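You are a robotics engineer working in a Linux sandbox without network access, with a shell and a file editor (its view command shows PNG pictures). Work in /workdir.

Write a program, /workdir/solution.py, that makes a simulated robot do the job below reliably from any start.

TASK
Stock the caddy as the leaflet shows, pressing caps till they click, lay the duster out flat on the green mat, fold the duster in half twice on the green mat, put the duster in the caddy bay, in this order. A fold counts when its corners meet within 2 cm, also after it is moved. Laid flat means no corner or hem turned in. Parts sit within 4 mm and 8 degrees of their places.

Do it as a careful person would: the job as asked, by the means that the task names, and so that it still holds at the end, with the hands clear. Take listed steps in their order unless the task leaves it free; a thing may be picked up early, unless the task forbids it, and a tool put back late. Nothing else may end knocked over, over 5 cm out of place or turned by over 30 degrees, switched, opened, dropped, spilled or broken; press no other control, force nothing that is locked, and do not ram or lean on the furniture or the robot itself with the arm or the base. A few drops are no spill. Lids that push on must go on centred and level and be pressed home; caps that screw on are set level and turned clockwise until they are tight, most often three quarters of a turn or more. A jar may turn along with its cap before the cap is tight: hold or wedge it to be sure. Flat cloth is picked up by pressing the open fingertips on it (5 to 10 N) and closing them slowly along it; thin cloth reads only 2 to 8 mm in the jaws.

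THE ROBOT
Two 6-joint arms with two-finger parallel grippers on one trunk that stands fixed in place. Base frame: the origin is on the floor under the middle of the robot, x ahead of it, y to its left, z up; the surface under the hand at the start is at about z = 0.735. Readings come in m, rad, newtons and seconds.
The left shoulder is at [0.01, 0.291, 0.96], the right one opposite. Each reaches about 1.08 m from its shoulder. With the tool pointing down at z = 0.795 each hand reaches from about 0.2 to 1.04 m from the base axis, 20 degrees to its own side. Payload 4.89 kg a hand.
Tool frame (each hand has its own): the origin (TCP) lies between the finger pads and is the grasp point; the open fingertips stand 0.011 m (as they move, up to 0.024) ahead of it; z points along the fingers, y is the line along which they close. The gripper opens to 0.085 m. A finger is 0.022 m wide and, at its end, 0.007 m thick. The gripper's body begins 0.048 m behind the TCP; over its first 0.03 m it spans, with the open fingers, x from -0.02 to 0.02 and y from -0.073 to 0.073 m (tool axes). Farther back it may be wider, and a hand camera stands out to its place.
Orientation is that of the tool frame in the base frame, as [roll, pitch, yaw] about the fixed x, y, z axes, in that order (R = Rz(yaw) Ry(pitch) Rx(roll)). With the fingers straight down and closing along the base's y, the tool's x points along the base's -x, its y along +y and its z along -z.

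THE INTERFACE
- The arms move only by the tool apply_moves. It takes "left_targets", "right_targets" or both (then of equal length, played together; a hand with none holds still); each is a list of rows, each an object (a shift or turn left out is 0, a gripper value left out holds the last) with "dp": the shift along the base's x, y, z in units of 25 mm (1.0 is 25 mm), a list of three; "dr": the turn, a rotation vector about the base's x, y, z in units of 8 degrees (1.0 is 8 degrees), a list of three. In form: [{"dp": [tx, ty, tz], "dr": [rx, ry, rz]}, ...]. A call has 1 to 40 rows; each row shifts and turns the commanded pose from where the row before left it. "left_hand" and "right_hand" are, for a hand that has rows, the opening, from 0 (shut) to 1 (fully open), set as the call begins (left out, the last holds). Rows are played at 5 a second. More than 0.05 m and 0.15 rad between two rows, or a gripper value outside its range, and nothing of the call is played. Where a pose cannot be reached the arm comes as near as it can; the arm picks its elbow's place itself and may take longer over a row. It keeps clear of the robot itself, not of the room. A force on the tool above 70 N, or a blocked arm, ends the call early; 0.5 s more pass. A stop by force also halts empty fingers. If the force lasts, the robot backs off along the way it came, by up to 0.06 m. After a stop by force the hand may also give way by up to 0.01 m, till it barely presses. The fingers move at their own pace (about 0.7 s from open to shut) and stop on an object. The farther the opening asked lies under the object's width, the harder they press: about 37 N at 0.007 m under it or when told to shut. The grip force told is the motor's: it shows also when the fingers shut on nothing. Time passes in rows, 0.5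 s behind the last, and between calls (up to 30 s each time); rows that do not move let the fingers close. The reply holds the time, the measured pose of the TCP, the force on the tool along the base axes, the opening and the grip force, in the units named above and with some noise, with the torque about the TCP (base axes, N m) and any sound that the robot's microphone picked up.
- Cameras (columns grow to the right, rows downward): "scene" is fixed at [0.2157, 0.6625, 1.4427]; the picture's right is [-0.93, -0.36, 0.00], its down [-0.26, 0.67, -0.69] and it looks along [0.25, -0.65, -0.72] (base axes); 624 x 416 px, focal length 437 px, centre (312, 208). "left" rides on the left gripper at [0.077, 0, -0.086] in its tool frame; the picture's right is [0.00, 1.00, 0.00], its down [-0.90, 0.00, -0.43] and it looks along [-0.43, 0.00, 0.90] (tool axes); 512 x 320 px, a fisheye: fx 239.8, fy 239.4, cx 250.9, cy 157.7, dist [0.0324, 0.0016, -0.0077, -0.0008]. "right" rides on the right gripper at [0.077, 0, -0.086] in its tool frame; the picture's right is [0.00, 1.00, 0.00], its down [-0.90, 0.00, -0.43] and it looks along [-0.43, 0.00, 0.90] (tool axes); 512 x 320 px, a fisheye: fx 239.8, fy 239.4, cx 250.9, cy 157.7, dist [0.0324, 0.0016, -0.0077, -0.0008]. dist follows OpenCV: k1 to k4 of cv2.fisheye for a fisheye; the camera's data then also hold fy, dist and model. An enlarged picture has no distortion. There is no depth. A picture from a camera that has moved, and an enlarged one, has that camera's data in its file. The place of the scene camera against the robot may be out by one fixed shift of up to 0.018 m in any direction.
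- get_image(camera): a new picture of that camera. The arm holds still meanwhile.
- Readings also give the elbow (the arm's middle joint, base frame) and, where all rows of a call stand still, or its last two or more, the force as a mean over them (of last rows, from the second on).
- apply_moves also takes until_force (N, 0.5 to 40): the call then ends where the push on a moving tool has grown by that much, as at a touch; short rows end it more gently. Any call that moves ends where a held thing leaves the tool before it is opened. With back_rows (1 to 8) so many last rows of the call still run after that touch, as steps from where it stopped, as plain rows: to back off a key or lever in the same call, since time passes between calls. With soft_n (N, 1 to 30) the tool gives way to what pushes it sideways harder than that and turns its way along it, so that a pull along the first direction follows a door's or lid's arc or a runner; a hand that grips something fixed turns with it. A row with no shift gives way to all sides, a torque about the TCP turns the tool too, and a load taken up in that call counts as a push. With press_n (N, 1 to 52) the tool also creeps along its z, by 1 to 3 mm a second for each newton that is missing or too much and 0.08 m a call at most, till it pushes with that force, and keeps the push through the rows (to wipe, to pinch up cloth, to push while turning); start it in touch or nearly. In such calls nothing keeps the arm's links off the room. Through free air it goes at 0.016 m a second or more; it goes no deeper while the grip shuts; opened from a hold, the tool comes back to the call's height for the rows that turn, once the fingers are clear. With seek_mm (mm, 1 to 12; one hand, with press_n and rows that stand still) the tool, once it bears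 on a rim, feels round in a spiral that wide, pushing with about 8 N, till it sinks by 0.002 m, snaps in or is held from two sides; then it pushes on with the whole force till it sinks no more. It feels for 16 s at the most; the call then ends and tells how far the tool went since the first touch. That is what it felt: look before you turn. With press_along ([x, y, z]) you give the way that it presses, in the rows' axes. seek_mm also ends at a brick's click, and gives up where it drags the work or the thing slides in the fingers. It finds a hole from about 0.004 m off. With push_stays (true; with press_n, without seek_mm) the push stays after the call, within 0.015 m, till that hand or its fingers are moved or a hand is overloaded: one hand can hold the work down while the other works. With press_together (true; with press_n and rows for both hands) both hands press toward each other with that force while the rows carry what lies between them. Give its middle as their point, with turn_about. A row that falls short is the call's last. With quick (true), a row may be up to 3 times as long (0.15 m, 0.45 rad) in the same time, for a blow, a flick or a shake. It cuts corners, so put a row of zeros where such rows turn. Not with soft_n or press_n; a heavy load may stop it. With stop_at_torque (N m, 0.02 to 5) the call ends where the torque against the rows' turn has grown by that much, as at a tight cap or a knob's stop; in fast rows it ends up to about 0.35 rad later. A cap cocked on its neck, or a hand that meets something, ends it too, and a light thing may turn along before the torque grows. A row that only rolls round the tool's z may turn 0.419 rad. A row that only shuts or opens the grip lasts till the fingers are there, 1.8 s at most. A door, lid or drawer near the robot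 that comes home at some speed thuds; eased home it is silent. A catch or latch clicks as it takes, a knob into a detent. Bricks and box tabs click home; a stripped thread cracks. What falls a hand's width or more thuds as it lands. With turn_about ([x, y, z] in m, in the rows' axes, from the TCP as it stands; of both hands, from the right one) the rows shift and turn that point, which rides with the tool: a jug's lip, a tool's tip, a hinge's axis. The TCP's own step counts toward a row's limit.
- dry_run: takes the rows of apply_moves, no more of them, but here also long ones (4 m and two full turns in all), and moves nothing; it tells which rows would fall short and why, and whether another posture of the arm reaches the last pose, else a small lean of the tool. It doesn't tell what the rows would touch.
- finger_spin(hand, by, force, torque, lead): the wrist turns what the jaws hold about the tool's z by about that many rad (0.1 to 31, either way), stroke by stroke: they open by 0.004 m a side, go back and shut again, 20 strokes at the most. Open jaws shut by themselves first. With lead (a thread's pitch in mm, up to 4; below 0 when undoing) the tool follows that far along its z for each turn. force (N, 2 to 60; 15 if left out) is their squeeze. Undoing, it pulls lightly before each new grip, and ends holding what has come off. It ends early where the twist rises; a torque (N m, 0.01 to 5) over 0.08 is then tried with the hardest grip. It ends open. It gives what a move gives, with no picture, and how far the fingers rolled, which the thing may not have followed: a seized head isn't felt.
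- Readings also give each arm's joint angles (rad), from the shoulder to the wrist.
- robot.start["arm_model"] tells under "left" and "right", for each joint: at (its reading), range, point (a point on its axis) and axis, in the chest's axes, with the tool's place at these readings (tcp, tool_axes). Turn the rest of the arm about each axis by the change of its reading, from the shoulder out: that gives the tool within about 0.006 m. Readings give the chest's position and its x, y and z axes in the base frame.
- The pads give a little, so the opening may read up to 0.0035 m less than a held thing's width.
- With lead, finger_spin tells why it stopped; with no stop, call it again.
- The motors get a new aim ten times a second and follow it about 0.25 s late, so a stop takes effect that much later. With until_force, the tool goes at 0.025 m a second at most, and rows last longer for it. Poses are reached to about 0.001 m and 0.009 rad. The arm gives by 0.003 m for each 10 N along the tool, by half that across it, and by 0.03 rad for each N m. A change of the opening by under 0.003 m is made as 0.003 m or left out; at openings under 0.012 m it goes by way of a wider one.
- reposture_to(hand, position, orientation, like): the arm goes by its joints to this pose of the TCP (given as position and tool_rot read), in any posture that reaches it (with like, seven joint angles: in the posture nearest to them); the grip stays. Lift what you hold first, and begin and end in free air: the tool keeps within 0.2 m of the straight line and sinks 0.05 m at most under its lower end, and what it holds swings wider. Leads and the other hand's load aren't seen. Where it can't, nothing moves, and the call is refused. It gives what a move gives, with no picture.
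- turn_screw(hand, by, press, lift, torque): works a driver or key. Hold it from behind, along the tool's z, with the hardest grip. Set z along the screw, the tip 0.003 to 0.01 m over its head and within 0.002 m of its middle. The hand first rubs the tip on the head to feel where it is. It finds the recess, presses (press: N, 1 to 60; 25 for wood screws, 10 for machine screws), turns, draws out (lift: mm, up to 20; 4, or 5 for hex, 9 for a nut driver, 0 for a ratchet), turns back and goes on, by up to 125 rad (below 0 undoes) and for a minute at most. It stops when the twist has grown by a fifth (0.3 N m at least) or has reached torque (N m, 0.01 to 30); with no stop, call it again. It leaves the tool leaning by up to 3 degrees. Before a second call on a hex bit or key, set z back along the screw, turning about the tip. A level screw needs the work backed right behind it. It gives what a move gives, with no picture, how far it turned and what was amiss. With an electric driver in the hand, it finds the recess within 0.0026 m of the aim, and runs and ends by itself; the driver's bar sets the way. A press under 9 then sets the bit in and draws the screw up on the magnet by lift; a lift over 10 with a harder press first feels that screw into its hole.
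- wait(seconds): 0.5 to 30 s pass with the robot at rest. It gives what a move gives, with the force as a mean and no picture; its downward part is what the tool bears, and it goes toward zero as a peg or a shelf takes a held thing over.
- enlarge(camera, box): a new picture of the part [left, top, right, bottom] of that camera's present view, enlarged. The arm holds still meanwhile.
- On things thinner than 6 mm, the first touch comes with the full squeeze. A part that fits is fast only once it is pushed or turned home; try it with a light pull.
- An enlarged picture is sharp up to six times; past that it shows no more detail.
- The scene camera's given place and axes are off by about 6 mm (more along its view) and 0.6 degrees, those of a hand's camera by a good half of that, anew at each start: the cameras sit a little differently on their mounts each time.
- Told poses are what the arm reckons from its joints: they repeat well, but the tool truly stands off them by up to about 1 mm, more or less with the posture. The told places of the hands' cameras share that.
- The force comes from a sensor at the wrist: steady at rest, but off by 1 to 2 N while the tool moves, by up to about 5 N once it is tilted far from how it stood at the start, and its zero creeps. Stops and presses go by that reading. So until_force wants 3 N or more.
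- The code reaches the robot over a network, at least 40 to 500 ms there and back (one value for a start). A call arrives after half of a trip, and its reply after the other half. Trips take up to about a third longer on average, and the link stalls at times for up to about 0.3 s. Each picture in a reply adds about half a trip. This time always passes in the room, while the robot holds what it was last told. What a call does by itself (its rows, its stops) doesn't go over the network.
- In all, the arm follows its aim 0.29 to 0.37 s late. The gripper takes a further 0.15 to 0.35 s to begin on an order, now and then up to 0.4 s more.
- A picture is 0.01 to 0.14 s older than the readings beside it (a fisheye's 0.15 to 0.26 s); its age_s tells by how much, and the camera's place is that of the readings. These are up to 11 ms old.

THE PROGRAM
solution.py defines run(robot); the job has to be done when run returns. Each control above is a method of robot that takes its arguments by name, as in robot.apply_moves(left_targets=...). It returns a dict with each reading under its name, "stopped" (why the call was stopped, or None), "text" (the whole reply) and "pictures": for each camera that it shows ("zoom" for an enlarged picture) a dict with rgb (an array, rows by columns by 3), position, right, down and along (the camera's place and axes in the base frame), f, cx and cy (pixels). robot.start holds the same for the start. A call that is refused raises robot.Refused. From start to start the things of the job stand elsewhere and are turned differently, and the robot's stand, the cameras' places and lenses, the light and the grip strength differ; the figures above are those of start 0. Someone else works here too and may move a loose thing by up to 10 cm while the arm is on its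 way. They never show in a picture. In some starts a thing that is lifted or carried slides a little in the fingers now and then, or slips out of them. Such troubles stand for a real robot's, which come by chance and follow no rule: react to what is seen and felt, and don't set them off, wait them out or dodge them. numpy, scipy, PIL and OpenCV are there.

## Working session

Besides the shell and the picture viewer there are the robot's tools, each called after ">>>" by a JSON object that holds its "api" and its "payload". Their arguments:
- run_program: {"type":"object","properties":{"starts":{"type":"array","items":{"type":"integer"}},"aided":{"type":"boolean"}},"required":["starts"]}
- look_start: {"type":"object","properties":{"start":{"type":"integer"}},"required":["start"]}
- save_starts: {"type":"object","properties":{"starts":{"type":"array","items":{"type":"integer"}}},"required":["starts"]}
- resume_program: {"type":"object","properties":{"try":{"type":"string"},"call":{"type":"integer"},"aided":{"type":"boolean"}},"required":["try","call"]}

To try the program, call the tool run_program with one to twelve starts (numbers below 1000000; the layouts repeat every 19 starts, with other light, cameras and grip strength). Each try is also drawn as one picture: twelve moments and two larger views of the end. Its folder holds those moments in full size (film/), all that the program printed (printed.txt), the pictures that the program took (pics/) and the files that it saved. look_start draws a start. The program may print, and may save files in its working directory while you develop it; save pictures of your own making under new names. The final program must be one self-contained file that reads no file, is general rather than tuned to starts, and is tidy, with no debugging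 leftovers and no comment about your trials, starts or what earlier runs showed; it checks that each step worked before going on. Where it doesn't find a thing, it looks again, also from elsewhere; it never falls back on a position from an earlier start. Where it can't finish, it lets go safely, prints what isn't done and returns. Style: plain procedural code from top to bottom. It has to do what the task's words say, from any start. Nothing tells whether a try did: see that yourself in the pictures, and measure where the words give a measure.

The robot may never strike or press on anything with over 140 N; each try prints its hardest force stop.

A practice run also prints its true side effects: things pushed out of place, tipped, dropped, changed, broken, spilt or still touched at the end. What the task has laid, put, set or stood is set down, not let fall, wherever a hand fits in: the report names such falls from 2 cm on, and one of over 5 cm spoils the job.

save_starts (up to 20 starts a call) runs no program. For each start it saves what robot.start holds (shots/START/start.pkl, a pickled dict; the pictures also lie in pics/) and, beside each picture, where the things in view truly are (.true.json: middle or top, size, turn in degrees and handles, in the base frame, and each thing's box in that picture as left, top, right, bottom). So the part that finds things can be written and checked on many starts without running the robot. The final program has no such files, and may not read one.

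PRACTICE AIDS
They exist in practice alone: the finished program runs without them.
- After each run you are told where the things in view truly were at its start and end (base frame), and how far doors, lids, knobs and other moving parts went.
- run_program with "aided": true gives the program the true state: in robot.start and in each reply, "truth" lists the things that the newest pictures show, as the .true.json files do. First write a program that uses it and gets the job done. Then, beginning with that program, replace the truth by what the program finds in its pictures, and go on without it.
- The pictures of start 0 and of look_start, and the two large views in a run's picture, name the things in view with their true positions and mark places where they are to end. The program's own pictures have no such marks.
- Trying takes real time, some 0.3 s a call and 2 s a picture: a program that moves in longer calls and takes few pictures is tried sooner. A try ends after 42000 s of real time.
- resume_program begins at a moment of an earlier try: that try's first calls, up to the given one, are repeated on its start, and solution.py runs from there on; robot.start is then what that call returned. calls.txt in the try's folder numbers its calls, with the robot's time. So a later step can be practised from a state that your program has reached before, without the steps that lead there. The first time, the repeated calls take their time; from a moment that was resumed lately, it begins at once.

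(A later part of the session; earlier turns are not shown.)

>>> {"api": "run_program", "payload": {"starts": [95,96,97,99,102,103,106,107,108,109,110,111], "aided": true}}

```text
start 95: the program ran to its end; ended at 2029 s after 1198 calls; force stops 3, the hardest at 113 N; side effects: none; picture: runs/089_start95/film.png
truly, at the start (base frame, m): cleaning caddy middle [0.417, -0.155, 0.748], turned -88.0 degrees; cleaner bottle middle [0.706, -0.31, 0.779], turned -120.0 degrees; swab tube middle [0.391, -0.35, 0.77], turned -94.0 degrees; dusting brush middle [0.513, -0.306, 0.775], turned -5.0 degrees; air blower middle [0.398, -0.481, 0.787], turned 50.0 degrees; bottle cap middle [0.591, -0.359, 0.747], turned 0.0 degrees; tube cap middle [0.521, -0.357, 0.745], turned -156.0 degrees; brush cap middle [0.323, -0.324, 0.749], turned 140.0 degrees; duster middle [0.694, -0.178, 0.755], its own corners [[0.612, -0.231, 0.739], [0.607, -0.146, 0.741], [0.744, -0.201, 0.755], [0.746, -0.27, 0.736]], 21% lying open; green mat top [0.458, 0.171, 0.737], turned -86.0 degrees; caddy bay top [0.393, -0.156, 0.741], turned -88.0 degrees; channel knob middle [0.46, -0.53, 0.745], turned 94.0 degrees; radio housing middle [0.563, -0.574, 0.795], turned -86.0 degrees; leaflet middle [0.796, 0.153, 0.868], turned -86.0 degrees; short antenna middle [0.628, -0.499, 0.784], turned 94.0 degrees; antenna holder middle [0.628, -0.499, 0.747], turned -86.0 degrees
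truly, at the end (base frame, m): cleaning caddy middle [0.413, -0.275, 0.748], turned -146.0 degrees; cleaner bottle middle [0.531, -0.318, 0.785], turned -142.0 degrees; swab tube middle [0.491, -0.345, 0.776], turned -72.0 degrees; dusting brush middle [0.454, -0.369, 0.781], turned 100.0 degrees; air blower middle [0.412, -0.396, 0.793], turned 116.0 degrees; bottle cap middle [0.531, -0.318, 0.826], turned -5.0 degrees; tube cap middle [0.491, -0.345, 0.807], turned 143.0 degrees; brush cap middle [0.454, -0.369, 0.807], turned -30.0 degrees; duster middle [0.491, 0.162, 0.74], its own corners [[0.592, 0.019, 0.745], [0.368, 0.027, 0.753], [0.341, 0.3, 0.738], [0.608, 0.289, 0.765]], 88% lying open; green mat top [0.458, 0.171, 0.737], turned -86.0 degrees; caddy bay top [0.4, -0.255, 0.741], turned -146.0 degrees; radio housing middle [0.563, -0.574, 0.795], turned -86.0 degrees; short antenna middle [0.628, -0.499, 0.784], turned 94.0 degrees; channel knob middle [0.46, -0.53, 0.745], turned 94.0 degrees; antenna holder middle [0.628, -0.499, 0.747], turned -86.0 degrees; volume knob middle [0.435, -0.612, 0.743], turned 94.0 degrees
truly, parts that move: spares carton right top flap turns from 90 (shut) to 0 (open) degrees: -0 at the start, -0 to -0 on the way, -0 at the end; spares carton back top flap turns from 90 (shut) to 0 (open) degrees: 0 at the start, 0 to 0 on the way, 0 at the end; spares carton right wall turns from 90 (shut) to 0 (open) degrees: 2 at the start, 2 to 2 on the way, 2 at the end
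trying again: an arm ran into something
trying again: an arm ran into something
trying again: an arm ran into something

start 96: the program ran to its end; ended at 1223 s after 717 calls; force stops 1, the hardest at 75 N; side effects: none; picture: runs/089_start96/film.png
truly, at the start (base frame, m): cleaning caddy middle [0.565, -0.132, 0.748], turned -87.0 degrees; cleaner bottle middle [0.499, -0.41, 0.779], turned -176.0 degrees; swab tube middle [0.617, -0.461, 0.77], turned 43.0 degrees; dusting brush middle [0.84, -0.267, 0.775], turned -11.0 degrees; air blower middle [0.647, -0.348, 0.787], turned -141.0 degrees; bottle cap middle [0.498, -0.324, 0.747], turned 63.0 degrees; tube cap middle [0.708, -0.272, 0.745], turned 56.0 degrees; brush cap middle [0.674, -0.422, 0.749], turned -103.0 degrees; duster middle [0.831, -0.123, 0.755], its own corners [[0.77, -0.166, 0.736], [0.747, -0.094, 0.756], [0.919, -0.096, 0.736], [0.895, -0.179, 0.743]], 23% lying open; green mat top [0.624, 0.196, 0.737], turned -87.0 degrees; caddy bay top [0.541, -0.134, 0.741], turned -87.0 degrees; radio housing middle [0.717, -0.55, 0.795], turned -87.0 degrees; channel knob middle [0.615, -0.505, 0.745], turned 93.0 degrees; short antenna middle [0.784, -0.477, 0.784], turned 93.0 degrees; volume knob middle [0.589, -0.587, 0.743], turned 93.0 degrees; antenna holder middle [0.784, -0.477, 0.747], turned -87.0 degrees
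truly, at the end (base frame, m): cleaning caddy middle [0.571, -0.246, 0.748], turned -147.0 degrees; cleaner bottle middle [0.689, -0.291, 0.785], turned -94.0 degrees; swab tube middle [0.648, -0.318, 0.776], turned 14.0 degrees; dusting brush middle [0.61, -0.341, 0.781], turned -3.0 degrees; air blower middle [0.568, -0.368, 0.793], turned -103.0 degrees; bottle cap middle [0.689, -0.291, 0.826], turned 31.0 degrees; tube cap middle [0.648, -0.318, 0.807], turned -16.0 degrees; brush cap middle [0.61, -0.341, 0.807], turned 109.0 degrees; duster middle [0.559, -0.249, 0.745], its own corners [[0.588, -0.153, 0.75], [0.573, -0.156, 0.755], [0.578, -0.156, 0.742], [0.582, -0.153, 0.747]], 27% lying open; green mat top [0.624, 0.196, 0.737], turned -87.0 degrees; caddy bay top [0.558, -0.226, 0.741], turned -147.0 degrees; red tape gun middle [0.578, 0.508, 0.764], turned 13.0 degrees; spares carton right bottom flap middle [0.463, 0.718, 0.74], turned to -0.0 degrees (shut 90.0, open 0.0); spares carton back bottom flap middle [0.457, 0.753, 0.747], turned to 0.0 degrees (shut 90.0, open 0.0); spares carton right wall middle [0.553, 0.723, 0.74], turned to 2.0 degrees (shut 90.0, open 0.0); channel knob middle [0.615, -0.505, 0.745], turned 93.0 degrees
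truly, parts that move: spares carton right bottom flap turns from 90 (shut) to 0 (open) degrees: -0 at the start, -0 to -0 on the way, -0 at the end; spares carton back bottom flap turns from 90 (shut) to 0 (open) degrees: 0 at the start, 0 to 0 on the way, 0 at the end; spares carton right wall turns from 90 (shut) to 0 (open) degrees: 2 at the start, 2 to 2 on the way, 2 at the end; spares carton back wall turns from 90 (shut) to 0 (open) degrees: 178 at the start, 178 to 178 on the way, 178 at the end; spares carton right top flap turns from 90 (shut) to 0 (open) degrees: -0 at the start, -0 to -0 on the way, -0 at the end; spares carton back top flap turns from 90 (shut) to 0 (open) degrees: 0 at the start, 0 to 0 on the way, 0 at the end
not done: put the caddy back; check the caddy - an arm ran into something

start 97: the program ran to its end; ended at 2036 s after 1196 calls; force stops 0; side effects: none; picture: runs/089_start97/film.png
truly, at the start (base frame, m): cleaning caddy middle [0.475, -0.072, 0.749], turned 140.0 degrees; cleaner bottle middle [0.577, -0.262, 0.779], turned 0.0 degrees; swab tube middle [0.833, -0.131, 0.77], turned 77.0 degrees; dusting brush middle [0.528, -0.29, 0.775], turned 178.0 degrees; air blower middle [0.412, -0.404, 0.787], turned 27.0 degrees; bottle cap middle [0.669, -0.326, 0.747], turned -144.0 degrees; tube cap middle [0.627, -0.388, 0.745], turned 21.0 degrees; brush cap middle [0.844, -0.256, 0.749], turned -104.0 degrees; duster middle [0.736, -0.087, 0.755], its own corners [[0.677, -0.132, 0.736], [0.651, -0.062, 0.756], [0.822, -0.056, 0.736], [0.803, -0.14, 0.743]], 23% lying open; green mat top [0.515, 0.222, 0.737], turned -85.0 degrees; caddy bay top [0.49, -0.053, 0.742], turned 140.0 degrees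; short antenna middle [0.704, -0.443, 0.784], turned 95.0 degrees; radio housing middle [0.641, -0.519, 0.795], turned -85.0 degrees; antenna holder middle [0.704, -0.443, 0.747], turned -85.0 degrees; channel knob middle [0.537, -0.479, 0.745], turned 95.0 degrees; volume knob middle [0.515, -0.561, 0.743], turned 95.0 degrees
truly, at the end (base frame, m): cleaning caddy middle [0.479, -0.224, 0.748], turned 116.0 degrees; cleaner bottle middle [0.421, -0.334, 0.785], turned 60.0 degrees; swab tube middle [0.4, -0.29, 0.776], turned -123.0 degrees; dusting brush middle [0.381, -0.251, 0.781], turned 113.0 degrees; air blower middle [0.359, -0.206, 0.793], turned -18.0 degrees; bottle cap middle [0.421, -0.334, 0.826], turned -125.0 degrees; tube cap middle [0.4, -0.29, 0.807], turned -34.0 degrees; brush cap middle [0.381, -0.251, 0.807], turned -144.0 degrees; duster middle [0.557, 0.212, 0.746], its own corners [[0.451, 0.343, 0.741], [0.61, 0.338, 0.744], [0.637, 0.087, 0.746], [0.413, 0.086, 0.745]], 65% lying open; green mat top [0.515, 0.222, 0.737], turned -85.0 degrees; caddy bay top [0.501, -0.213, 0.741], turned 116.0 degrees; radio housing middle [0.641, -0.519, 0.795], turned -85.0 degrees; channel knob middle [0.537, -0.479, 0.745], turned 95.0 degrees; volume knob middle [0.515, -0.561, 0.743], turned 95.0 degrees; short antenna middle [0.704, -0.443, 0.784], turned 95.0 degrees; antenna holder middle [0.704, -0.443, 0.747], turned -85.0 degrees
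truly, parts that move: spares carton right wall turns from 90 (shut) to 0 (open) degrees: 2 at the start, 2 to 2 on the way, 2 at the end; spares carton right top flap turns from 90 (shut) to 0 (open) degrees: -0 at the start, -0 to -0 on the way, -0 at the end; spares carton back wall turns from 90 (shut) to 0 (open) degrees: 178 at the start, 178 to 178 on the way, 178 at the end; spares carton right bottom flap turns from 90 (shut) to 0 (open) degrees: -0 at the start, -0 to -0 on the way, -0 at the end; spares carton back top flap turns from 90 (shut) to 0 (open) degrees: 0 at the start, 0 to 0 on the way, 0 at the end; spares carton back bottom flap turns from 90 (shut) to 0 (open) degrees: 0 at the start, 0 to 0 on the way, 0 at the end

start 99: the program ran to its end; ended at 331 s after 246 calls; force stops 0; side effects: none; picture: runs/089_start99/film.png
truly, at the start (base frame, m): cleaning caddy middle [0.434, -0.035, 0.749], turned 15.0 degrees; cleaner bottle middle [0.686, -0.258, 0.779], turned 174.0 degrees; swab tube middle [0.332, -0.275, 0.77], turned -112.0 degrees; dusting brush middle [0.371, -0.35, 0.775], turned -29.0 degrees; air blower middle [0.32, -0.519, 0.787], turned 99.0 degrees; bottle cap middle [0.538, -0.222, 0.747], turned 150.0 degrees; tube cap middle [0.356, -0.423, 0.745], turned 83.0 degrees; brush cap middle [0.609, -0.357, 0.749], turned -76.0 degrees; duster middle [0.669, -0.2, 0.757], its own corners [[0.614, -0.227, 0.736], [0.59, -0.154, 0.736], [0.736, -0.223, 0.748], [0.76, -0.273, 0.748]], 20% lying open; green mat top [0.465, 0.179, 0.737], turned -89.0 degrees; caddy bay top [0.44, -0.059, 0.742], turned 15.0 degrees; short antenna middle [0.6, -0.499, 0.784], turned 91.0 degrees; radio housing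 middle [0.531, -0.57, 0.795], turned -89.0 degrees; antenna holder middle [0.6, -0.499, 0.747], turned -89.0 degrees; leaflet middle [0.794, 0.158, 0.868], turned -89.0 degrees; channel knob middle [0.43, -0.522, 0.745], turned 91.0 degrees
truly, at the end (base frame, m): cleaning caddy middle [0.433, -0.035, 0.749], turned 15.0 degrees; cleaner bottle middle [0.333, 0.044, 0.789], turned 119.0 degrees; swab tube middle [0.5, -0.34, 0.77], turned -143.0 degrees; dusting brush middle [0.371, -0.35, 0.775], turned -29.0 degrees; air blower middle [0.32, -0.519, 0.787], turned 99.0 degrees; bottle cap middle [0.331, 0.044, 0.83], turned 92.0 degrees; tube cap middle [0.356, -0.423, 0.745], turned 83.0 degrees; brush cap middle [0.609, -0.357, 0.749], turned -76.0 degrees; duster middle [0.401, -0.015, 0.758], its own corners [[0.368, -0.149, 0.748], [0.529, -0.106, 0.745], [0.423, -0.019, 0.744], [0.307, -0.026, 0.779]], 40% lying open; green mat top [0.465, 0.179, 0.737], turned -89.0 degrees; caddy bay top [0.44, -0.058, 0.742], turned 15.0 degrees; radio housing middle [0.531, -0.57, 0.795], turned -89.0 degrees; red tape gun middle [0.429, 0.493, 0.764], turned 11.0 degrees; short antenna middle [0.6, -0.499, 0.784], turned 91.0 degrees; channel knob middle [0.43, -0.522, 0.745], turned 91.0 degrees; spares carton right top flap middle [0.501, 0.71, 0.74], turned to -0.0 degrees (shut 90.0, open 0.0)
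truly, parts that move: spares carton right top flap turns from 90 (shut) to 0 (open) degrees: -0 at the start, -0 to -0 on the way, -0 at the end; spares carton right wall turns from 90 (shut) to 0 (open) degrees: 2 at the start, 2 to 2 on the way, 2 at the end; spares carton back top flap turns from 90 (shut) to 0 (open) degrees: 0 at the start, 0 to 0 on the way, 0 at the end; spares carton back wall turns from 90 (shut) to 0 (open) degrees: 178 at the start, 178 to 178 on the way, 178 at the end
not done: stock the caddy; make room on the mat; lay the duster flat, fold it twice and put it in the bay; put the caddy back; check the caddy - the caddy is not to be seen

start 102: the program ran to its end; ended at 1270 s after 802 calls; force stops 0; side effects: none; picture: runs/089_start102/film.png
truly, at the start (base frame, m): cleaning caddy middle [0.384, -0.002, 0.749], turned -139.0 degrees; cleaner bottle middle [0.674, -0.213, 0.779], turned -175.0 degrees; swab tube middle [0.334, -0.25, 0.77], turned 103.0 degrees; dusting brush middle [0.44, -0.383, 0.775], turned 88.0 degrees; air blower middle [0.49, -0.305, 0.787], turned -16.0 degrees; bottle cap middle [0.261, -0.252, 0.747], turned 122.0 degrees; tube cap middle [0.351, -0.376, 0.745], turned 124.0 degrees; brush cap middle [0.694, -0.37, 0.749], turned 123.0 degrees; duster middle [0.668, -0.136, 0.751], its own corners [[0.597, -0.162, 0.736], [0.562, -0.099, 0.748], [0.751, -0.135, 0.736], [0.731, -0.206, 0.736]], 27% lying open; green mat top [0.455, 0.22, 0.737], turned -91.0 degrees; caddy bay top [0.368, 0.016, 0.742], turned -139.0 degrees; short antenna middle [0.564, -0.463, 0.784], turned 89.0 degrees; antenna holder middle [0.564, -0.463, 0.747], turned -91.0 degrees; radio housing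 middle [0.493, -0.531, 0.795], turned -91.0 degrees; leaflet middle [0.787, 0.184, 0.868], turned -90.0 degrees; leaflet middle [0.772, -0.708, 0.868], turned -91.0 degrees
truly, at the end (base frame, m): cleaning caddy middle [0.365, -0.219, 0.748], turned -151.0 degrees; cleaner bottle middle [0.478, -0.271, 0.785], turned 117.0 degrees; swab tube middle [0.437, -0.294, 0.776], turned 123.0 degrees; dusting brush middle [0.399, -0.315, 0.781], turned 121.0 degrees; air blower middle [0.355, -0.34, 0.793], turned 14.0 degrees; bottle cap middle [0.478, -0.271, 0.826], turned 156.0 degrees; tube cap middle [0.437, -0.294, 0.807], turned 169.0 degrees; brush cap middle [0.399, -0.315, 0.807], turned 134.0 degrees; duster middle [0.354, -0.217, 0.745], its own corners [[0.378, -0.121, 0.745], [0.393, -0.127, 0.745], [0.378, -0.123, 0.747], [0.383, -0.121, 0.742]], 27% lying open; green mat top [0.455, 0.22, 0.737], turned -91.0 degrees; caddy bay top [0.354, -0.198, 0.741], turned -151.0 degrees; radio housing middle [0.493, -0.531, 0.795], turned -91.0 degrees; short antenna middle [0.564, -0.463, 0.784], turned 89.0 degrees; red tape gun middle [0.432, 0.535, 0.764], turned 9.0 degrees; channel knob middle [0.394, -0.479, 0.745], turned 89.0 degrees; antenna holder middle [0.564, -0.463, 0.747], turned -91.0 degrees
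truly, parts that move: spares carton right wall turns from 90 (shut) to 0 (open) degrees: 2 at the start, 2 to 2 on the way, 2 at the end; spares carton right top flap turns from 90 (shut) to 0 (open) degrees: -0 at the start, -0 to -0 on the way, -0 at the end; spares carton back wall turns from 90 (shut) to 0 (open) degrees: 178 at the start, 178 to 178 on the way, 178 at the end; spares carton back top flap turns from 90 (shut) to 0 (open) degrees: 0 at the start, 0 to 0 on the way, 0 at the end; spares carton right bottom flap turns from 90 (shut) to 0 (open) degrees: -0 at the start, -0 to -0 on the way, -0 at the end
not done: put the caddy back; check the caddy - the caddy is out of reach

start 103: the program ran to its end; ended at 1311 s after 713 calls; force stops 0; side effects: none; picture: runs/089_start103/film.png
truly, at the start (base frame, m): cleaning caddy middle [0.427, 0.073, 0.749], turned -13.0 degrees; cleaner bottle middle [0.548, -0.149, 0.779], turned -127.0 degrees; swab tube middle [0.617, -0.165, 0.77], turned -22.0 degrees; dusting brush middle [0.503, -0.336, 0.775], turned 158.0 degrees; air blower middle [0.398, -0.262, 0.787], turned -16.0 degrees; bottle cap middle [0.714, -0.2, 0.747], turned -107.0 degrees; tube cap middle [0.316, -0.268, 0.745], turned -72.0 degrees; brush cap middle [0.557, -0.217, 0.749], turned 40.0 degrees; duster middle [0.69, -0.027, 0.755], its own corners [[0.627, -0.066, 0.736], [0.608, 0.007, 0.756], [0.779, -0.004, 0.736], [0.751, -0.086, 0.743]], 23% lying open; green mat top [0.502, 0.304, 0.737], turned -90.0 degrees; caddy bay top [0.422, 0.05, 0.742], turned -13.0 degrees; leaflet middle [0.832, 0.282, 0.868], turned -92.0 degrees; short antenna middle [0.622, -0.377, 0.784], turned 90.0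 degrees; radio housing middle [0.552, -0.447, 0.795], turned -90.0 degrees; channel knob middle [0.452, -0.396, 0.745], turned 90.0 degrees; antenna holder middle [0.622, -0.377, 0.747], turned -90.0 degrees
truly, at the end (base frame, m): cleaning caddy middle [0.427, -0.136, 0.748], turned 110.0 degrees; cleaner bottle middle [0.357, -0.24, 0.785], turned 3.0 degrees; swab tube middle [0.341, -0.194, 0.776], turned 87.0 degrees; dusting brush middle [0.326, -0.153, 0.781], turned -84.0 degrees; air blower middle [0.309, -0.106, 0.793], turned 90.0 degrees; bottle cap middle [0.357, -0.24, 0.826], turned -4.0 degrees; tube cap middle [0.341, -0.194, 0.807], turned 21.0 degrees; brush cap middle [0.326, -0.153, 0.807], turned 51.0 degrees; duster middle [0.433, -0.142, 0.746], its own corners [[0.463, -0.05, 0.751], [0.464, -0.051, 0.748], [0.462, -0.049, 0.753], [0.474, -0.051, 0.747]], 26% lying open; green mat top [0.502, 0.304, 0.737], turned -90.0 degrees; caddy bay top [0.45, -0.127, 0.741], turned 110.0 degrees; radio housing middle [0.552, -0.447, 0.795], turned -90.0 degrees; red tape gun middle [0.474, 0.618, 0.764], turned 10.0 degrees; channel knob middle [0.452, -0.396, 0.745], turned 90.0 degrees; short antenna middle [0.622, -0.377, 0.784], turned 90.0 degrees; volume knob middle [0.421, -0.476, 0.743], turned 90.0 degrees
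truly, parts that move: spares carton right wall turns from 90 (shut) to 0 (open) degrees: 2 at the start, 2 to 2 on the way, 2 at the end; spares carton right top flap turns from 90 (shut) to 0 (open) degrees: -0 at the start, -0 to -0 on the way, -0 at the end; spares carton right bottom flap turns from 90 (shut) to 0 (open) degrees: -0 at the start, -0 to -0 on the way, -0 at the end
not done: put the caddy back; check the caddy - the caddy is out of reach

start 106: the program ran to its end; ended at 1095 s after 702 calls; force stops 1, the hardest at 72 N; side effects: none; picture: runs/089_start106/film.png
truly, at the start (base frame, m): cleaning caddy middle [0.452, 0.062, 0.749], turned -106.0 degrees; cleaner bottle middle [0.529, -0.115, 0.779], turned 40.0 degrees; swab tube middle [0.666, -0.192, 0.77], turned -98.0 degrees; dusting brush middle [0.401, -0.302, 0.775], turned 24.0 degrees; air blower middle [0.541, -0.282, 0.787], turned -162.0 degrees; bottle cap middle [0.403, -0.122, 0.747], turned -128.0 degrees; tube cap middle [0.336, -0.199, 0.745], turned 25.0 degrees; brush cap middle [0.763, -0.317, 0.749], turned -132.0 degrees; duster middle [0.693, -0.084, 0.755], its own corners [[0.641, -0.099, 0.736], [0.617, -0.038, 0.736], [0.718, -0.108, 0.784], [0.728, -0.184, 0.736]], 20% lying open; green mat top [0.537, 0.274, 0.737], turned -93.0 degrees; caddy bay top [0.428, 0.069, 0.742], turned -106.0 degrees; leaflet middle [0.874, 0.237, 0.868], turned -94.0 degrees; short antenna middle [0.62, -0.413, 0.784], turned 87.0 degrees; antenna holder middle [0.62, -0.413, 0.747], turned -93.0 degrees; radio housing middle [0.546, -0.478, 0.795], turned -93.0 degrees; channel knob middle [0.449, -0.422, 0.745], turned 87.0 degrees
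truly, at the end (base frame, m): cleaning caddy middle [0.433, -0.16, 0.748], turned -154.0 degrees; cleaner bottle middle [0.544, -0.217, 0.785], turned -12.0 degrees; swab tube middle [0.501, -0.239, 0.776], turned -127.0 degrees; dusting brush middle [0.462, -0.258, 0.781], turned 49.0 degrees; air blower middle [0.417, -0.28, 0.793], turned -135.0 degrees; bottle cap middle [0.544, -0.217, 0.826], turned 175.0 degrees; tube cap middle [0.501, -0.239, 0.807], turned -85.0 degrees; brush cap middle [0.462, -0.258, 0.807], turned 94.0 degrees; duster middle [0.419, -0.166, 0.746], its own corners [[0.469, -0.081, 0.753], [0.451, -0.075, 0.752], [0.461, -0.072, 0.742], [0.444, -0.08, 0.746]], 26% lying open; green mat top [0.537, 0.274, 0.737], turned -93.0 degrees; caddy bay top [0.422, -0.138, 0.741], turned -154.0 degrees; radio housing middle [0.546, -0.478, 0.795], turned -93.0 degrees; red tape gun middle [0.525, 0.589, 0.764], turned 7.0 degrees; channel knob middle [0.449, -0.422, 0.745], turned 87.0 degrees; short antenna middle [0.62, -0.413, 0.784], turned 87.0 degrees; volume knob middle [0.415, -0.5, 0.743], turned 87.0 degrees
truly, parts that move: spares carton right bottom flap turns from 90 (shut) to 0 (open) degrees: -0 at the start, -0 to -0 on the way, -0 at the end; spares carton right wall turns from 90 (shut) to 0 (open) degrees: 2 at the start, 2 to 2 on the way, 2 at the end; spares carton back bottom flap turns from 90 (shut) to 0 (open) degrees: 0 at the start, 0 to 0 on the way, 0 at the end; spares carton back wall turns from 90 (shut) to 0 (open) degrees: 178 at the start, 178 to 178 on the way, 178 at the end; spares carton right top flap turns from 90 (shut) to 0 (open) degrees: -0 at the start, -0 to -0 on the way, -0 at the end; spares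 carton back top flap turns from 90 (shut) to 0 (open) degrees: 0 at the start, 0 to 0 on the way, 0 at the end
not done: put the caddy back; check the caddy - an arm ran into something

start 107: the program ran to its end; ended at 1064 s after 690 calls; force stops 1, the hardest at 81 N; side effects: none; picture: runs/089_start107/film.png
truly, at the start (base frame, m): cleaning caddy middle [0.51, -0.046, 0.749], turned -133.0 degrees; cleaner bottle middle [0.51, -0.388, 0.779], turned -142.0 degrees; swab tube middle [0.442, -0.386, 0.77], turned 68.0 degrees; dusting brush middle [0.419, -0.248, 0.775], turned -148.0 degrees; air blower middle [0.821, -0.299, 0.787], turned -164.0 degrees; bottle cap middle [0.57, -0.285, 0.747], turned 70.0 degrees; tube cap middle [0.73, -0.301, 0.745], turned -172.0 degrees; brush cap middle [0.637, -0.399, 0.749], turned -9.0 degrees; duster middle [0.789, -0.116, 0.756], its own corners [[0.737, -0.14, 0.736], [0.707, -0.078, 0.739], [0.842, -0.135, 0.736], [0.822, -0.209, 0.736]], 20% lying open; green mat top [0.587, 0.231, 0.737], turned -91.0 degrees; caddy bay top [0.492, -0.029, 0.742], turned -133.0 degrees; short antenna middle [0.7, -0.451, 0.784], turned 89.0 degrees; radio housing middle [0.629, -0.52, 0.795], turned -91.0 degrees; antenna holder middle [0.7, -0.451, 0.747], turned -91.0 degrees; channel knob middle [0.53, -0.468, 0.745], turned 89.0 degrees; volume knob middle [0.499, -0.547, 0.743], turned 89.0 degrees
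truly, at the end (base frame, m): cleaning caddy middle [0.505, -0.208, 0.748], turned -151.0 degrees; cleaner bottle middle [0.619, -0.259, 0.785], turned -76.0 degrees; swab tube middle [0.577, -0.283, 0.776], turned 146.0 degrees; dusting brush middle [0.539, -0.305, 0.781], turned -125.0 degrees; air blower middle [0.495, -0.329, 0.793], turned -135.0 degrees; bottle cap middle [0.619, -0.259, 0.826], turned 121.0 degrees; tube cap middle [0.577, -0.283, 0.807], turned -142.0 degrees; brush cap middle [0.539, -0.305, 0.807], turned -7.0 degrees; duster middle [0.485, -0.206, 0.745], its own corners [[0.506, -0.114, 0.759], [0.508, -0.109, 0.742], [0.507, -0.11, 0.751], [0.513, -0.112, 0.749]], 27% lying open; green mat top [0.587, 0.231, 0.737], turned -91.0 degrees; caddy bay top [0.493, -0.187, 0.741], turned -151.0 degrees; radio housing middle [0.629, -0.52, 0.795], turned -91.0 degrees; red tape gun middle [0.562, 0.546, 0.764], turned 9.0 degrees; channel knob middle [0.53, -0.468, 0.745], turned 89.0 degrees; volume knob middle [0.499, -0.547, 0.743], turned 89.0 degrees; short antenna middle [0.7, -0.451, 0.784], turned 89.0 degrees
truly, parts that move: spares carton right bottom flap turns from 90 (shut) to 0 (open) degrees: -0 at the start, -0 to -0 on the way, -0 at the end; spares carton right wall turns from 90 (shut) to 0 (open) degrees: 2 at the start, 2 to 2 on the way, 2 at the end; spares carton back bottom flap turns from 90 (shut) to 0 (open) degrees: 0 at the start, 0 to 0 on the way, 0 at the end; spares carton back wall turns from 90 (shut) to 0 (open) degrees: 178 at the start, 178 to 178 on the way, 178 at the end; spares carton right top flap turns from 90 (shut) to 0 (open) degrees: -0 at the start, -0 to -0 on the way, -0 at the end; spares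 carton back top flap turns from 90 (shut) to 0 (open) degrees: 0 at the start, 0 to 0 on the way, 0 at the end
not done: put the caddy back; check the caddy - an arm ran into something

start 108: the program ran to its end; ended at 1811 s after 1112 calls; force stops 0; side effects: none; picture: runs/089_start108/film.png
truly, at the start (base frame, m): cleaning caddy middle [0.543, 0.019, 0.749], turned -172.0 degrees; cleaner bottle middle [0.684, -0.173, 0.779], turned -92.0 degrees; swab tube middle [0.467, -0.287, 0.77], turned -89.0 degrees; dusting brush middle [0.835, -0.236, 0.775], turned 44.0 degrees; air blower middle [0.563, -0.196, 0.787], turned 171.0 degrees; bottle cap middle [0.6, -0.303, 0.747], turned -79.0 degrees; tube cap middle [0.436, -0.193, 0.745], turned -112.0 degrees; brush cap middle [0.824, -0.129, 0.749], turned 153.0 degrees; duster middle [0.834, -0.021, 0.755], its own corners [[0.775, -0.066, 0.736], [0.749, 0.004, 0.756], [0.92, 0.01, 0.736], [0.901, -0.074, 0.743]], 23% lying open; green mat top [0.612, 0.288, 0.737], turned -84.0 degrees; caddy bay top [0.54, 0.043, 0.742], turned -172.0 degrees; radio housing middle [0.74, -0.453, 0.795], turned -84.0 degrees; short antenna middle [0.803, -0.377, 0.784], turned 96.0 degrees; channel knob middle [0.636, -0.413, 0.745], turned 96.0 degrees; antenna holder middle [0.803, -0.377, 0.747], turned -84.0 degrees; volume knob middle [0.614, -0.496, 0.743], turned 96.0 degrees
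truly, at the end (base frame, m): cleaning caddy middle [0.582, -0.158, 0.748], turned -145.0 degrees; cleaner bottle middle [0.701, -0.197, 0.785], turned -43.0 degrees; swab tube middle [0.662, -0.225, 0.776], turned -54.0 degrees; dusting brush middle [0.626, -0.25, 0.781], turned 77.0 degrees; air blower middle [0.585, -0.28, 0.793], turned -163.0 degrees; bottle cap middle [0.701, -0.197, 0.826], turned -40.0 degrees; tube cap middle [0.662, -0.225, 0.807], turned 178.0 degrees; brush cap middle [0.626, -0.25, 0.807], turned 60.0 degrees; duster middle [0.643, 0.27, 0.745], its own corners [[0.513, 0.398, 0.743], [0.687, 0.367, 0.748], [0.678, 0.142, 0.745], [0.561, 0.128, 0.745]], 59% lying open; green mat top [0.612, 0.288, 0.737], turned -84.0 degrees; caddy bay top [0.568, -0.138, 0.741], turned -145.0 degrees; volume knob middle [0.614, -0.496, 0.743], turned 96.0 degrees; channel knob middle [0.636, -0.413, 0.745], turned 96.0 degrees; radio housing middle [0.74, -0.453, 0.795], turned -84.0 degrees
truly, parts that move: spares carton right bottom flap turns from 90 (shut) to 0 (open) degrees: -0 at the start, -0 to -0 on the way, -0 at the end; spares carton right wall turns from 90 (shut) to 0 (open) degrees: 2 at the start, 2 to 2 on the way, 2 at the end; spares carton back bottom flap turns from 90 (shut) to 0 (open) degrees: 0 at the start, 0 to 0 on the way, 0 at the end; spares carton back wall turns from 90 (shut) to 0 (open) degrees: 178 at the start, 178 to 178 on the way, 178 at the end; spares carton right top flap turns from 90 (shut) to 0 (open) degrees: -0 at the start, -0 to -0 on the way, -0 at the end; spares carton back top flap turns from 90 (shut) to 0 (open) degrees: 0 at the start, 0 to 0 on the way, 0 at the end

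start 109: the program ran to its end; ended at 1798 s after 903 calls; force stops 0; side effects: none; picture: runs/089_start109/film.png
truly, at the start (base frame, m): cleaning caddy middle [0.534, 0.063, 0.749], turned 19.0 degrees; cleaner bottle middle [0.713, -0.251, 0.779], turned -138.0 degrees; swab tube middle [0.533, -0.123, 0.77], turned -13.0 degrees; dusting brush middle [0.603, -0.288, 0.775], turned 60.0 degrees; air blower middle [0.459, -0.228, 0.787], turned -78.0 degrees; bottle cap middle [0.647, -0.16, 0.747], turned -66.0 degrees; tube cap middle [0.443, -0.14, 0.745], turned -32.0 degrees; brush cap middle [0.673, -0.327, 0.749], turned -81.0 degrees; duster middle [0.798, -0.026, 0.752], its own corners [[0.732, -0.074, 0.736], [0.708, 0.011, 0.744], [0.853, -0.033, 0.736], [0.829, -0.119, 0.736]], 24% lying open; green mat top [0.603, 0.316, 0.737], turned -88.0 degrees; caddy bay top [0.542, 0.04, 0.742], turned 19.0 degrees; short antenna middle [0.747, -0.361, 0.784], turned 92.0 degrees; radio housing middle [0.679, -0.433, 0.795], turned -88.0 degrees; channel knob middle [0.578, -0.385, 0.745], turned 92.0 degrees; leaflet middle [0.931, 0.306, 0.868], turned -90.0 degrees; antenna holder middle [0.747, -0.361, 0.747], turned -88.0 degrees
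truly, at the end (base frame, m): cleaning caddy middle [0.538, -0.127, 0.748], turned 111.0 degrees; cleaner bottle middle [0.471, -0.233, 0.785], turned 62.0 degrees; swab tube middle [0.454, -0.187, 0.776], turned 0.0 degrees; dusting brush middle [0.438, -0.146, 0.781], turned 172.0 degrees; air blower middle [0.42, -0.099, 0.793], turned 25.0 degrees; bottle cap middle [0.471, -0.233, 0.826], turned 33.0 degrees; tube cap middle [0.454, -0.187, 0.807], turned 37.0 degrees; brush cap middle [0.438, -0.146, 0.807], turned 150.0 degrees; duster middle [0.543, -0.132, 0.745], its own corners [[0.587, -0.043, 0.748], [0.575, -0.038, 0.744], [0.574, -0.038, 0.742], [0.573, -0.041, 0.753]], 27% lying open; green mat top [0.603, 0.316, 0.737], turned -88.0 degrees; caddy bay top [0.561, -0.118, 0.741], turned 111.0 degrees; red tape gun middle [0.564, 0.629, 0.764], turned 12.0 degrees; volume knob middle [0.55, -0.466, 0.743], turned 92.0 degrees; radio housing middle [0.679, -0.433, 0.795], turned -88.0 degrees; channel knob middle [0.578, -0.385, 0.745], turned 92.0 degrees; short antenna middle [0.747, -0.361, 0.784], turned 92.0 degrees
truly, parts that move: spares carton right bottom flap turns from 90 (shut) to 0 (open) degrees: -0 at the start, -0 to -0 on the way, -0 at the end; spares carton right top flap turns from 90 (shut) to 0 (open) degrees: -0 at the start, -0 to -0 on the way, -0 at the end; spares carton right wall turns from 90 (shut) to 0 (open) degrees: 2 at the start, 2 to 2 on the way, 2 at the end; spares carton back top flap turns from 90 (shut) to 0 (open) degrees: 0 at the start, 0 to 0 on the way, 0 at the end; spares carton back bottom flap turns from 90 (shut) to 0 (open) degrees: 0 at the start, 0 to 0 on the way, 0 at the end
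not done: put the caddy back; check the caddy - the caddy is out of reach

start 110: the program ran to its end; ended at 1192 s after 750 calls; force stops 1, the hardest at 88 N; side effects: none; picture: runs/089_start110/film.png
truly, at the start (base frame, m): cleaning caddy middle [0.554, -0.035, 0.749], turned 65.0 degrees; cleaner bottle middle [0.503, -0.372, 0.779], turned 90.0 degrees; swab tube middle [0.669, -0.415, 0.77], turned 64.0 degrees; dusting brush middle [0.461, -0.317, 0.775], turned 146.0 degrees; air blower middle [0.444, -0.248, 0.787], turned -83.0 degrees; bottle cap middle [0.675, -0.221, 0.747], turned -176.0 degrees; tube cap middle [0.771, -0.16, 0.745], turned 12.0 degrees; brush cap middle [0.562, -0.463, 0.749], turned 28.0 degrees; duster middle [0.839, -0.075, 0.754], its own corners [[0.751, -0.135, 0.741], [0.757, -0.052, 0.742], [0.9, -0.083, 0.756], [0.885, -0.158, 0.736]], 20% lying open; green mat top [0.58, 0.242, 0.737], turned -84.0 degrees; caddy bay top [0.576, -0.045, 0.742], turned 65.0 degrees; short antenna middle [0.78, -0.419, 0.784], turned 96.0 degrees; radio housing middle [0.718, -0.497, 0.795], turned -84.0 degrees; channel knob middle [0.613, -0.458, 0.745], turned 96.0 degrees; antenna holder middle [0.78, -0.419, 0.747], turned -84.0 degrees; volume knob middle [0.593, -0.541, 0.743], turned 96.0 degrees
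truly, at the end (base frame, m): cleaning caddy middle [0.555, -0.205, 0.748], turned 116.0 degrees; cleaner bottle middle [0.497, -0.317, 0.785], turned 122.0 degrees; swab tube middle [0.476, -0.273, 0.776], turned -166.0 degrees; dusting brush middle [0.456, -0.233, 0.781], turned -71.0 degrees; air blower middle [0.43, -0.194, 0.794], turned 26.0 degrees; bottle cap middle [0.497, -0.317, 0.826], turned -178.0 degrees; tube cap middle [0.476, -0.273, 0.807], turned 48.0 degrees; brush cap middle [0.456, -0.233, 0.807], turned 161.0 degrees; duster middle [0.558, -0.207, 0.745], its own corners [[0.577, -0.111, 0.742], [0.577, -0.113, 0.748], [0.591, -0.112, 0.751], [0.578, -0.113, 0.752]], 27% lying open; green mat top [0.58, 0.242, 0.737], turned -84.0 degrees; caddy bay top [0.577, -0.194, 0.741], turned 116.0 degrees; red tape gun middle [0.514, 0.551, 0.764], turned 16.0 degrees; channel knob middle [0.613, -0.458, 0.745], turned 96.0 degrees; volume knob middle [0.593, -0.541, 0.743], turned 96.0 degrees; radio housing middle [0.718, -0.497, 0.795], turned -84.0 degrees; spares carton right bottom flap middle [0.386, 0.754, 0.74], turned to -0.0 degrees (shut 90.0, open 0.0)
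truly, parts that move: spares carton right wall turns from 90 (shut) to 0 (open) degrees: 2 at the start, 2 to 2 on the way, 2 at the end; spares carton right bottom flap turns from 90 (shut) to 0 (open) degrees: -0 at the start, -0 to -0 on the way, -0 at the end; spares carton back wall turns from 90 (shut) to 0 (open) degrees: 178 at the start, 178 to 178 on the way, 178 at the end; spares carton back bottom flap turns from 90 (shut) to 0 (open) degrees: 0 at the start, 0 to 0 on the way, 0 at the end; spares carton right top flap turns from 90 (shut) to 0 (open) degrees: -0 at the start, -0 to -0 on the way, -0 at the end; spares carton back top flap turns from 90 (shut) to 0 (open) degrees: 0 at the start, 0 to 0 on the way, 0 at the end
trying again: an arm ran into something
not done: put the caddy back; check the caddy - the caddy is out of reach

start 111: the program ran to its end; ended at 1924 s after 1140 calls; force stops 0; side effects: none; picture: runs/089_start111/film.png
truly, at the start (base frame, m): cleaning caddy middle [0.445, -0.045, 0.749], turned -131.0 degrees; cleaner bottle middle [0.32, -0.412, 0.779], turned -7.0 degrees; swab tube middle [0.314, -0.276, 0.77], turned 110.0 degrees; dusting brush middle [0.401, -0.341, 0.775], turned -1.0 degrees; air blower middle [0.781, -0.395, 0.787], turned 36.0 degrees; bottle cap middle [0.494, -0.422, 0.747], turned -166.0 degrees; tube cap middle [0.39, -0.429, 0.745], turned 147.0 degrees; brush cap middle [0.514, -0.288, 0.749], turned -146.0 degrees; duster middle [0.692, -0.174, 0.754], its own corners [[0.586, -0.208, 0.748], [0.606, -0.134, 0.751], [0.77, -0.174, 0.736], [0.746, -0.242, 0.738]], 23% lying open; green mat top [0.533, 0.199, 0.737], turned -95.0 degrees; caddy bay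 top [0.427, -0.029, 0.742], turned -131.0 degrees; short antenna middle [0.596, -0.49, 0.784], turned 85.0 degrees; radio housing middle [0.52, -0.553, 0.795], turned -95.0 degrees; leaflet middle [0.86, 0.146, 0.868], turned -96.0 degrees; antenna holder middle [0.596, -0.49, 0.747], turned -95.0 degrees; channel knob middle [0.425, -0.494, 0.745], turned 85.0 degrees
truly, at the end (base frame, m): cleaning caddy middle [0.419, -0.233, 0.748], turned -155.0 degrees; cleaner bottle middle [0.529, -0.292, 0.785], turned 47.0 degrees; swab tube middle [0.485, -0.313, 0.776], turned 121.0 degrees; dusting brush middle [0.445, -0.331, 0.781], turned 31.0 degrees; air blower middle [0.401, -0.352, 0.793], turned 67.0 degrees; bottle cap middle [0.529, -0.292, 0.826], turned -20.0 degrees; tube cap middle [0.485, -0.313, 0.807], turned -142.0 degrees; brush cap middle [0.445, -0.331, 0.807], turned 161.0 degrees; duster middle [0.561, 0.173, 0.746], its own corners [[0.415, 0.073, 0.738], [0.62, 0.046, 0.753], [0.649, 0.281, 0.738], [0.464, 0.297, 0.744]], 63% lying open; green mat top [0.533, 0.199, 0.737], turned -95.0 degrees; caddy bay top [0.409, -0.21, 0.741], turned -155.0 degrees; radio housing middle [0.52, -0.553, 0.795], turned -95.0 degrees; short antenna middle [0.596, -0.49, 0.784], turned 85.0 degrees; channel knob middle [0.425, -0.494, 0.745], turned 85.0 degrees; antenna holder middle [0.596, -0.49, 0.747], turned -95.0 degrees; volume knob middle [0.388, -0.571, 0.743], turned 85.0 degrees
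truly, parts that move: spares carton right bottom flap turns from 90 (shut) to 0 (open) degrees: -0 at the start, -0 to -0 on the way, -0 at the end; spares carton right wall turns from 90 (shut) to 0 (open) degrees: 2 at the start, 2 to 2 on the way, 2 at the end; spares carton back bottom flap turns from 90 (shut) to 0 (open) degrees: 0 at the start, 0 to 0 on the way, 0 at the end; spares carton back wall turns from 90 (shut) to 0 (open) degrees: 178 at the start, 178 to 178 on the way, 178 at the end; spares carton right top flap turns from 90 (shut) to 0 (open) degrees: -0 at the start, -0 to -0 on the way, -0 at the end; spares carton back top flap turns from 90 (shut) to 0 (open) degrees: 0 at the start, 0 to 0 on the way, 0 at the end
```

```bash
cd /workdir; for s in 96 102 106; do echo == $s; sed -n '/STEP 3/,$p' runs/089_start$s/log.txt | grep -v "^ \|^Trace" | cut -c1-230 | head -9; done; tail -n 14 runs/089_start106/calls.txt | cut -c1-200
```

```text
== 96
[1191 w4013 c701] STEP 3
[1195 w4020 c705] track [-0.  -0.1  0. ] 0.3 0.0 0.14
[1195 w4022 c706] DRY right hand would fall short: row 3, 4, 5, 6, 7, 8, 9, 10 (row 3: the arm would meet the other arm; short by 0.026 m and 0.209 rad; no clear 
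[1195 w4022 c707] DRY right hand would fall short: row 9, 10 (row 9: the arm would meet the other arm; short by 0.017 m and 0.175 rad; no clear posture reaches th
[1195 w4024 c708] DRY right hand would fall short: row 2, 3, 4, 5, 6, 7, 8, 9, 10, 11 (row 2: the arm would meet the other arm; short by 0.02 m and 0.244 rad; ano
[1195 w4027 c710] STOP stopped in row 11 (left hand): the force on the tool passed its limit at 75 N (the readings are from after the stop) (hand on the other arm); the commanded pose is now the measured one
[1200 w4027 c710] FAILED ~^^
RuntimeError: an arm ran into something

== 102
[1258 w4056 c792] STEP 3
[1262 w4062 c796] track [ 0.5 -0.5  0. ] 0.7 0.0 0.126
[1262 w4063 c797] DRY right hand would fall short: row 3, 4, 5, 6, 7, 8, 9, 10 (row 3: the arm would meet the other arm; short by 0.051 m and 0.454 rad; no clear 
[1262 w4063 c798] DRY right hand would fall short: row 7, 8, 9, 10 (row 7: the arm would meet the other arm; short by 0.026 m and 0.017 rad; no clear posture reac
[1262 w4064 c799] DRY right hand would fall short: row 2, 3, 4, 5, 6, 7, 8, 9, 10, 11 (row 2: the arm would meet the other arm; short by 0.022 m and 0.262 rad; no
[1262 w4065 c800] DRY right hand would fall short: row 5 (row 5: the arm would meet the robot's body; short by 0.035 m and 0.0 rad; another posture of the arm rea
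[1262 w4065 c800] FAILED Traceback (most recent call last):
RuntimeError: the caddy is out of reach

== 106
[1065 w3075 c686] STEP 3
[1069 w3082 c690] track [-0.1  0.4  0. ] 0.4 0.0 0.134
[1069 w3083 c691] DRY right hand would fall short: row 3, 4, 5, 6, 7, 8, 9, 10 (row 3: the arm would meet the other arm; short by 0.053 m and 0.541 rad; no clear 
[1069 w3084 c692] DRY right hand would fall short: row 7, 8, 9, 10 (row 7: the arm would meet the other arm; short by 0.048 m and 0.14 rad; no clear posture reach
[1069 w3084 c693] DRY right hand would fall short: row 1, 2, 3, 4, 5, 6, 7, 8, 9, 10 (row 1: the arm would meet the other arm; short by 0.03 m and 0.332 rad; no c
[1069 w3088 c695] STOP stopped in row 10 (left hand): the force on the tool passed its limit at 72 N (the readings are from after the stop) (hand on the other arm); the commanded pose is now the measured one
[1072 w3088 c695] FAILED ~^^
RuntimeError: an arm ran into something

689 1069.0 s apply_moves
690 1069.2 s enlarge
691 1069.5 s dry_run
692 1069.7 s dry_run
693 1069.8 s dry_run
694 1070.0 s dry_run
695 1072.5 s apply_moves
696 1077.7 s apply_moves
697 1077.8 s dry_run
698 1085.7 s apply_moves
699 1087.5 s apply_moves
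700 1089.4 s apply_moves
701 1090.8 s apply_moves
702 1095.3 s apply_moves
```

```bash
cd /workdir && ./steps.sh 089 | cut -c1-900; for d in runs/089_*; do echo $(basename $d) $(grep -E "OFF packet|TIPS" $d/log.txt | awk '{ if ($4=="OFF") printf "[%s ", $6; else printf "est %s] ", $5}'); done
```

```text
102: |c467  S0 p36 T.34@497 p0 p28 sp19 L.37@537 p20 sp191 L.68@564 |c572 .26 S0 flip STOP584 p28,20 sp204 |c602 .69 S0 flip p20,20 sp249 |c632 .85 S0 flip STOP639 p20,20 sp261 |c662 .94 S0 w11 |c673 .99 S0 p24,24 str28 |c753 .24 S1 s036 FAILED800 DONE802 SPREAD16 t1270 w67m
103: STOP76 |c433  S0 p28 T.33@462 p0 p0 p25 sp232 L.42@515 |c528 .22 S0 flip p31,20 sp245 |c558 .42 S0 d11 |c572 .98 S0 w12 |c583 .99 S0 p25,25 str25 |c663 .25 S1 s031 FAILED711 DONE713 SPREAD14 t1311 w63m
106: STOP355 |c401  S0 p40 T.32@431 p20 sp251 L.49@458 STOP467 p20 sp271 L.83@485 |c493 .19 S0 flip p20,24 sp268 |c523 .82 S0 d7 d9 |c545 1.0 S0 d5 d10 |c567 1.0 S0 p24,24 str27 |c647 .25 S1 s036 STOP695 FAILED695 DONE702 SPREAD26 t1095 w51m
107: |c366  S0 p44 T.23@396 p78 sp166 L.47@423 p22 sp206 L.6@450 p22 sp237 L.7@477 |c486 .18 S0 flip p19,19 sp273 |c516 .7 S0 d7 w12 |c534 .99 S0 d8 d10 |c556 .99 S0 STOP588 p22,22 str22 |c635 .25 S1 s033 STOP683 FAILED683 DONE690 SPREAD18 t1064 w55m
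108: STOP75 |c394  S0 p36 T.38@425 p0 STOP448 p0 p16 |c477 .23 S0 p24 T.3@507 p32 sp232 L.34@534 p24 sp174 L.41@562 p24 sp235 L.51@589 p0 p24 sp19 L.44@630 p24 sp178 L.63@658 |c667 .37 S0 p36 T.24@687 p27 sp291 L.49@714 p32 STOP737 p0 p20 sp185 L.59@768 p24 sp291 L.46@795 |c804 .62 S0 p24 T.38@836 p27 sp262 L.5@863 p24 sp21 L.48@890 p24 sp187 L.56@917 p24 sp189 L.57@945 p27 sp229 L.43@972 p0 p20 sp149 |c1017 .45 S0 p27 T.44@1037 p44 sp299 L.51@1064 p0 p20 sp194 L.6@1104 |c1112 .45 S0 t1811 w155m
109: |c375  S0 p34 T.35@405 p27 sp174 L.36@432 p23 sp19 L.84@459 |c467 .23 S0 flip STOP478 p27,15 p23 sp26 |c510 .9 S0 d13 d5 d8 |c540 .99 S0 d12 d8 |c563 .99 S0 flip p23,15 p30 sp267 |c606 .99 S0 d5 w27 |c623 .98 S0 w12 |c633 .99 S0 flip STOP644 p23,0 p27 sp264 |c676 1.0 S0 d16 w14 |c697 .99 S0 d16 d11 |c721 .99 S0 d14 d5 |c743 1.0 S0 flip p19,19 sp281 |c773 1.0 S0 p23,23 str27 |c852 .25 S1 s034 FAILED901 DONE903 SPREAD15 t1798 w94m
110: |c371  S0 p16 p52 T.23@414 p23 sp23 L.52@441 p20 sp225 L.84@468 |c476 .19 S0 flip p23,16 p0 |c510 .91 S0 flip p23,16 p20 sp249 |c553 .93 S0 flip p20,20 sp265 |c583 .89 S0 d5 d6 w19 |c609 1.0 S0 STOP613 TROUBLE613 |c622 1.01 S0 p23,23 str23 |c701 .25 S1 s052 FAILED749 DONE750 SPREAD17 t1192 w65m
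111: STOP368 STOP392 |c435  S0 p37 T.3@465 p19 sp212 L.38@492 p22 sp233 L.33@519 p19 sp196 L.71@546 |c555 .22 S0 flip p19,30 sp264 |c585 .72 S0 d7 w17 |c602 .98 S0 d12 |c615 .99 S0 p22,22 str22 |c693 .25 S0 p22 p33 sp212 |c734 .25 S0 p33 T.28@769 p48 sp18 L.22@796 p30 sp146 L.42@823 p22 sp23 L.3@850 p41 p44 p44 sp145 L.29@903 p30 sp163 L.22@930 p48 p22 sp258 |c978 .48 S0 p22 T.44@998 p33 sp304 L.44@1025 p15 p30 sp172 L.61@1065 STOP1075 p0 p22 sp314 L.38@1105 p22 sp189 L.64@1132 |c1140 .5 S0 t1924 w156m
95: |c406  S0 p65 T.24@436 p32 sp161 L.4@463 p24 sp157 L.41@490 p19 sp212 L.48@517 p24 sp22 L.48@544 p8 p19 sp163 L.51@584 p43 p19 sp155 |c628 .2 S0 p24 T.37@648 p19 sp308 L.45@675 p29 sp227 L.46@702 p24 sp2 L.34@729 p24 sp275 L.48@756 |c764 .56 S0 p29 T.43@794 p76 sp283 L.55@821 p29 sp22 L.76@848 |c856 .47 S0 flip p24,24 sp253 |c886 .76 S0 d7 d15 w31 |c914 .97 S0 d10 d7 |c936 .99 S0 STOP940 TROUBLE940 |c949 .99 S0 STOP953 TROUBLE953 |c962 .99 S0 STOP966 TROUBLE966 |c975 .99 S0 p24,24 str29 |c1054 .25 S0 p19 p32 sp195 |c1095 .25 S0 same p29,72 sp229 |c1125 .68 S0 flip p24,32 sp225 |c1155 .67 S0 flip p16,32 p19 sp25 |c1198 .94 S0 t2028 w154m
96: |c376  S0 p32 T.48@406 p24 STOP419 sp289 T.52@440 p24 sp251 L.42@467 p24 sp221 L.68@494 |c502 .22 S0 flip p20,28 sp244 |c532 .67 S0 d16 w22 |c553 1.0 S0 d7 d5 d13 |c583 1.01 S0 p24,24 str28 |c662 .25 S1 s036 STOP710 FAILED710 DONE717 SPREAD16 t1223 w67m
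97: |c368  S0 p73 T.36@398 p23 sp228 L.46@425 p21 sp238 L.59@452 p29 sp251 L.74@479 |c488 .22 S0 flip p21,23 sp262 |c518 .76 S0 d10 w14 |c538 .99 S0 d10 d10 |c561 .99 S0 STOP593 p23,23 str31 |c640 .25 S0 p23 p29 sp197 |c681 .25 S0 p47 T.31@713 p52 sp208 L.24@740 p31 sp173 L.34@767 p23 sp129 L.36@794 p23 sp187 L.4@821 p23 sp186 L.57@848 p0 p21 sp176 |c893 .51 S0 p23 T.62@913 p31 sp338 L.51@940 p16 p23 sp197 L.62@980 |c988 .51 S0 flip p29,23 sp361 |c1018 .61 S0 p23 T.28@1039 p31 sp264 L.43@1066 p36 p0 p0 |c1114 .46 S0 p29 T.44@1134 p31 sp297 L.39@1161 p23 sp196 L.66@1188 |c1196 .43 S0 t2036 w158m
99: FAILED245 DONE246 SPREAD238 t331 w17m
089_start102 [16 est 16.5] [16 est 16.4]
089_start103 [15 est 14.8] [14 est 17.9]
089_start106 [21 est 11.2] [26 est 18.7]
089_start107 [15 est 8.2] [18 est 8.7]
089_start108
089_start109 [17 est 16.0] [15 est 16.6]
089_start110 [19 est 16.1] [17 est 14.1]
089_start111 [21 est 21.1]
089_start95 [25 est 20.2]
089_start96 [39 est 15.8] [16 est 18.3]
089_start97 [20 est 19.0]
089_start99
```

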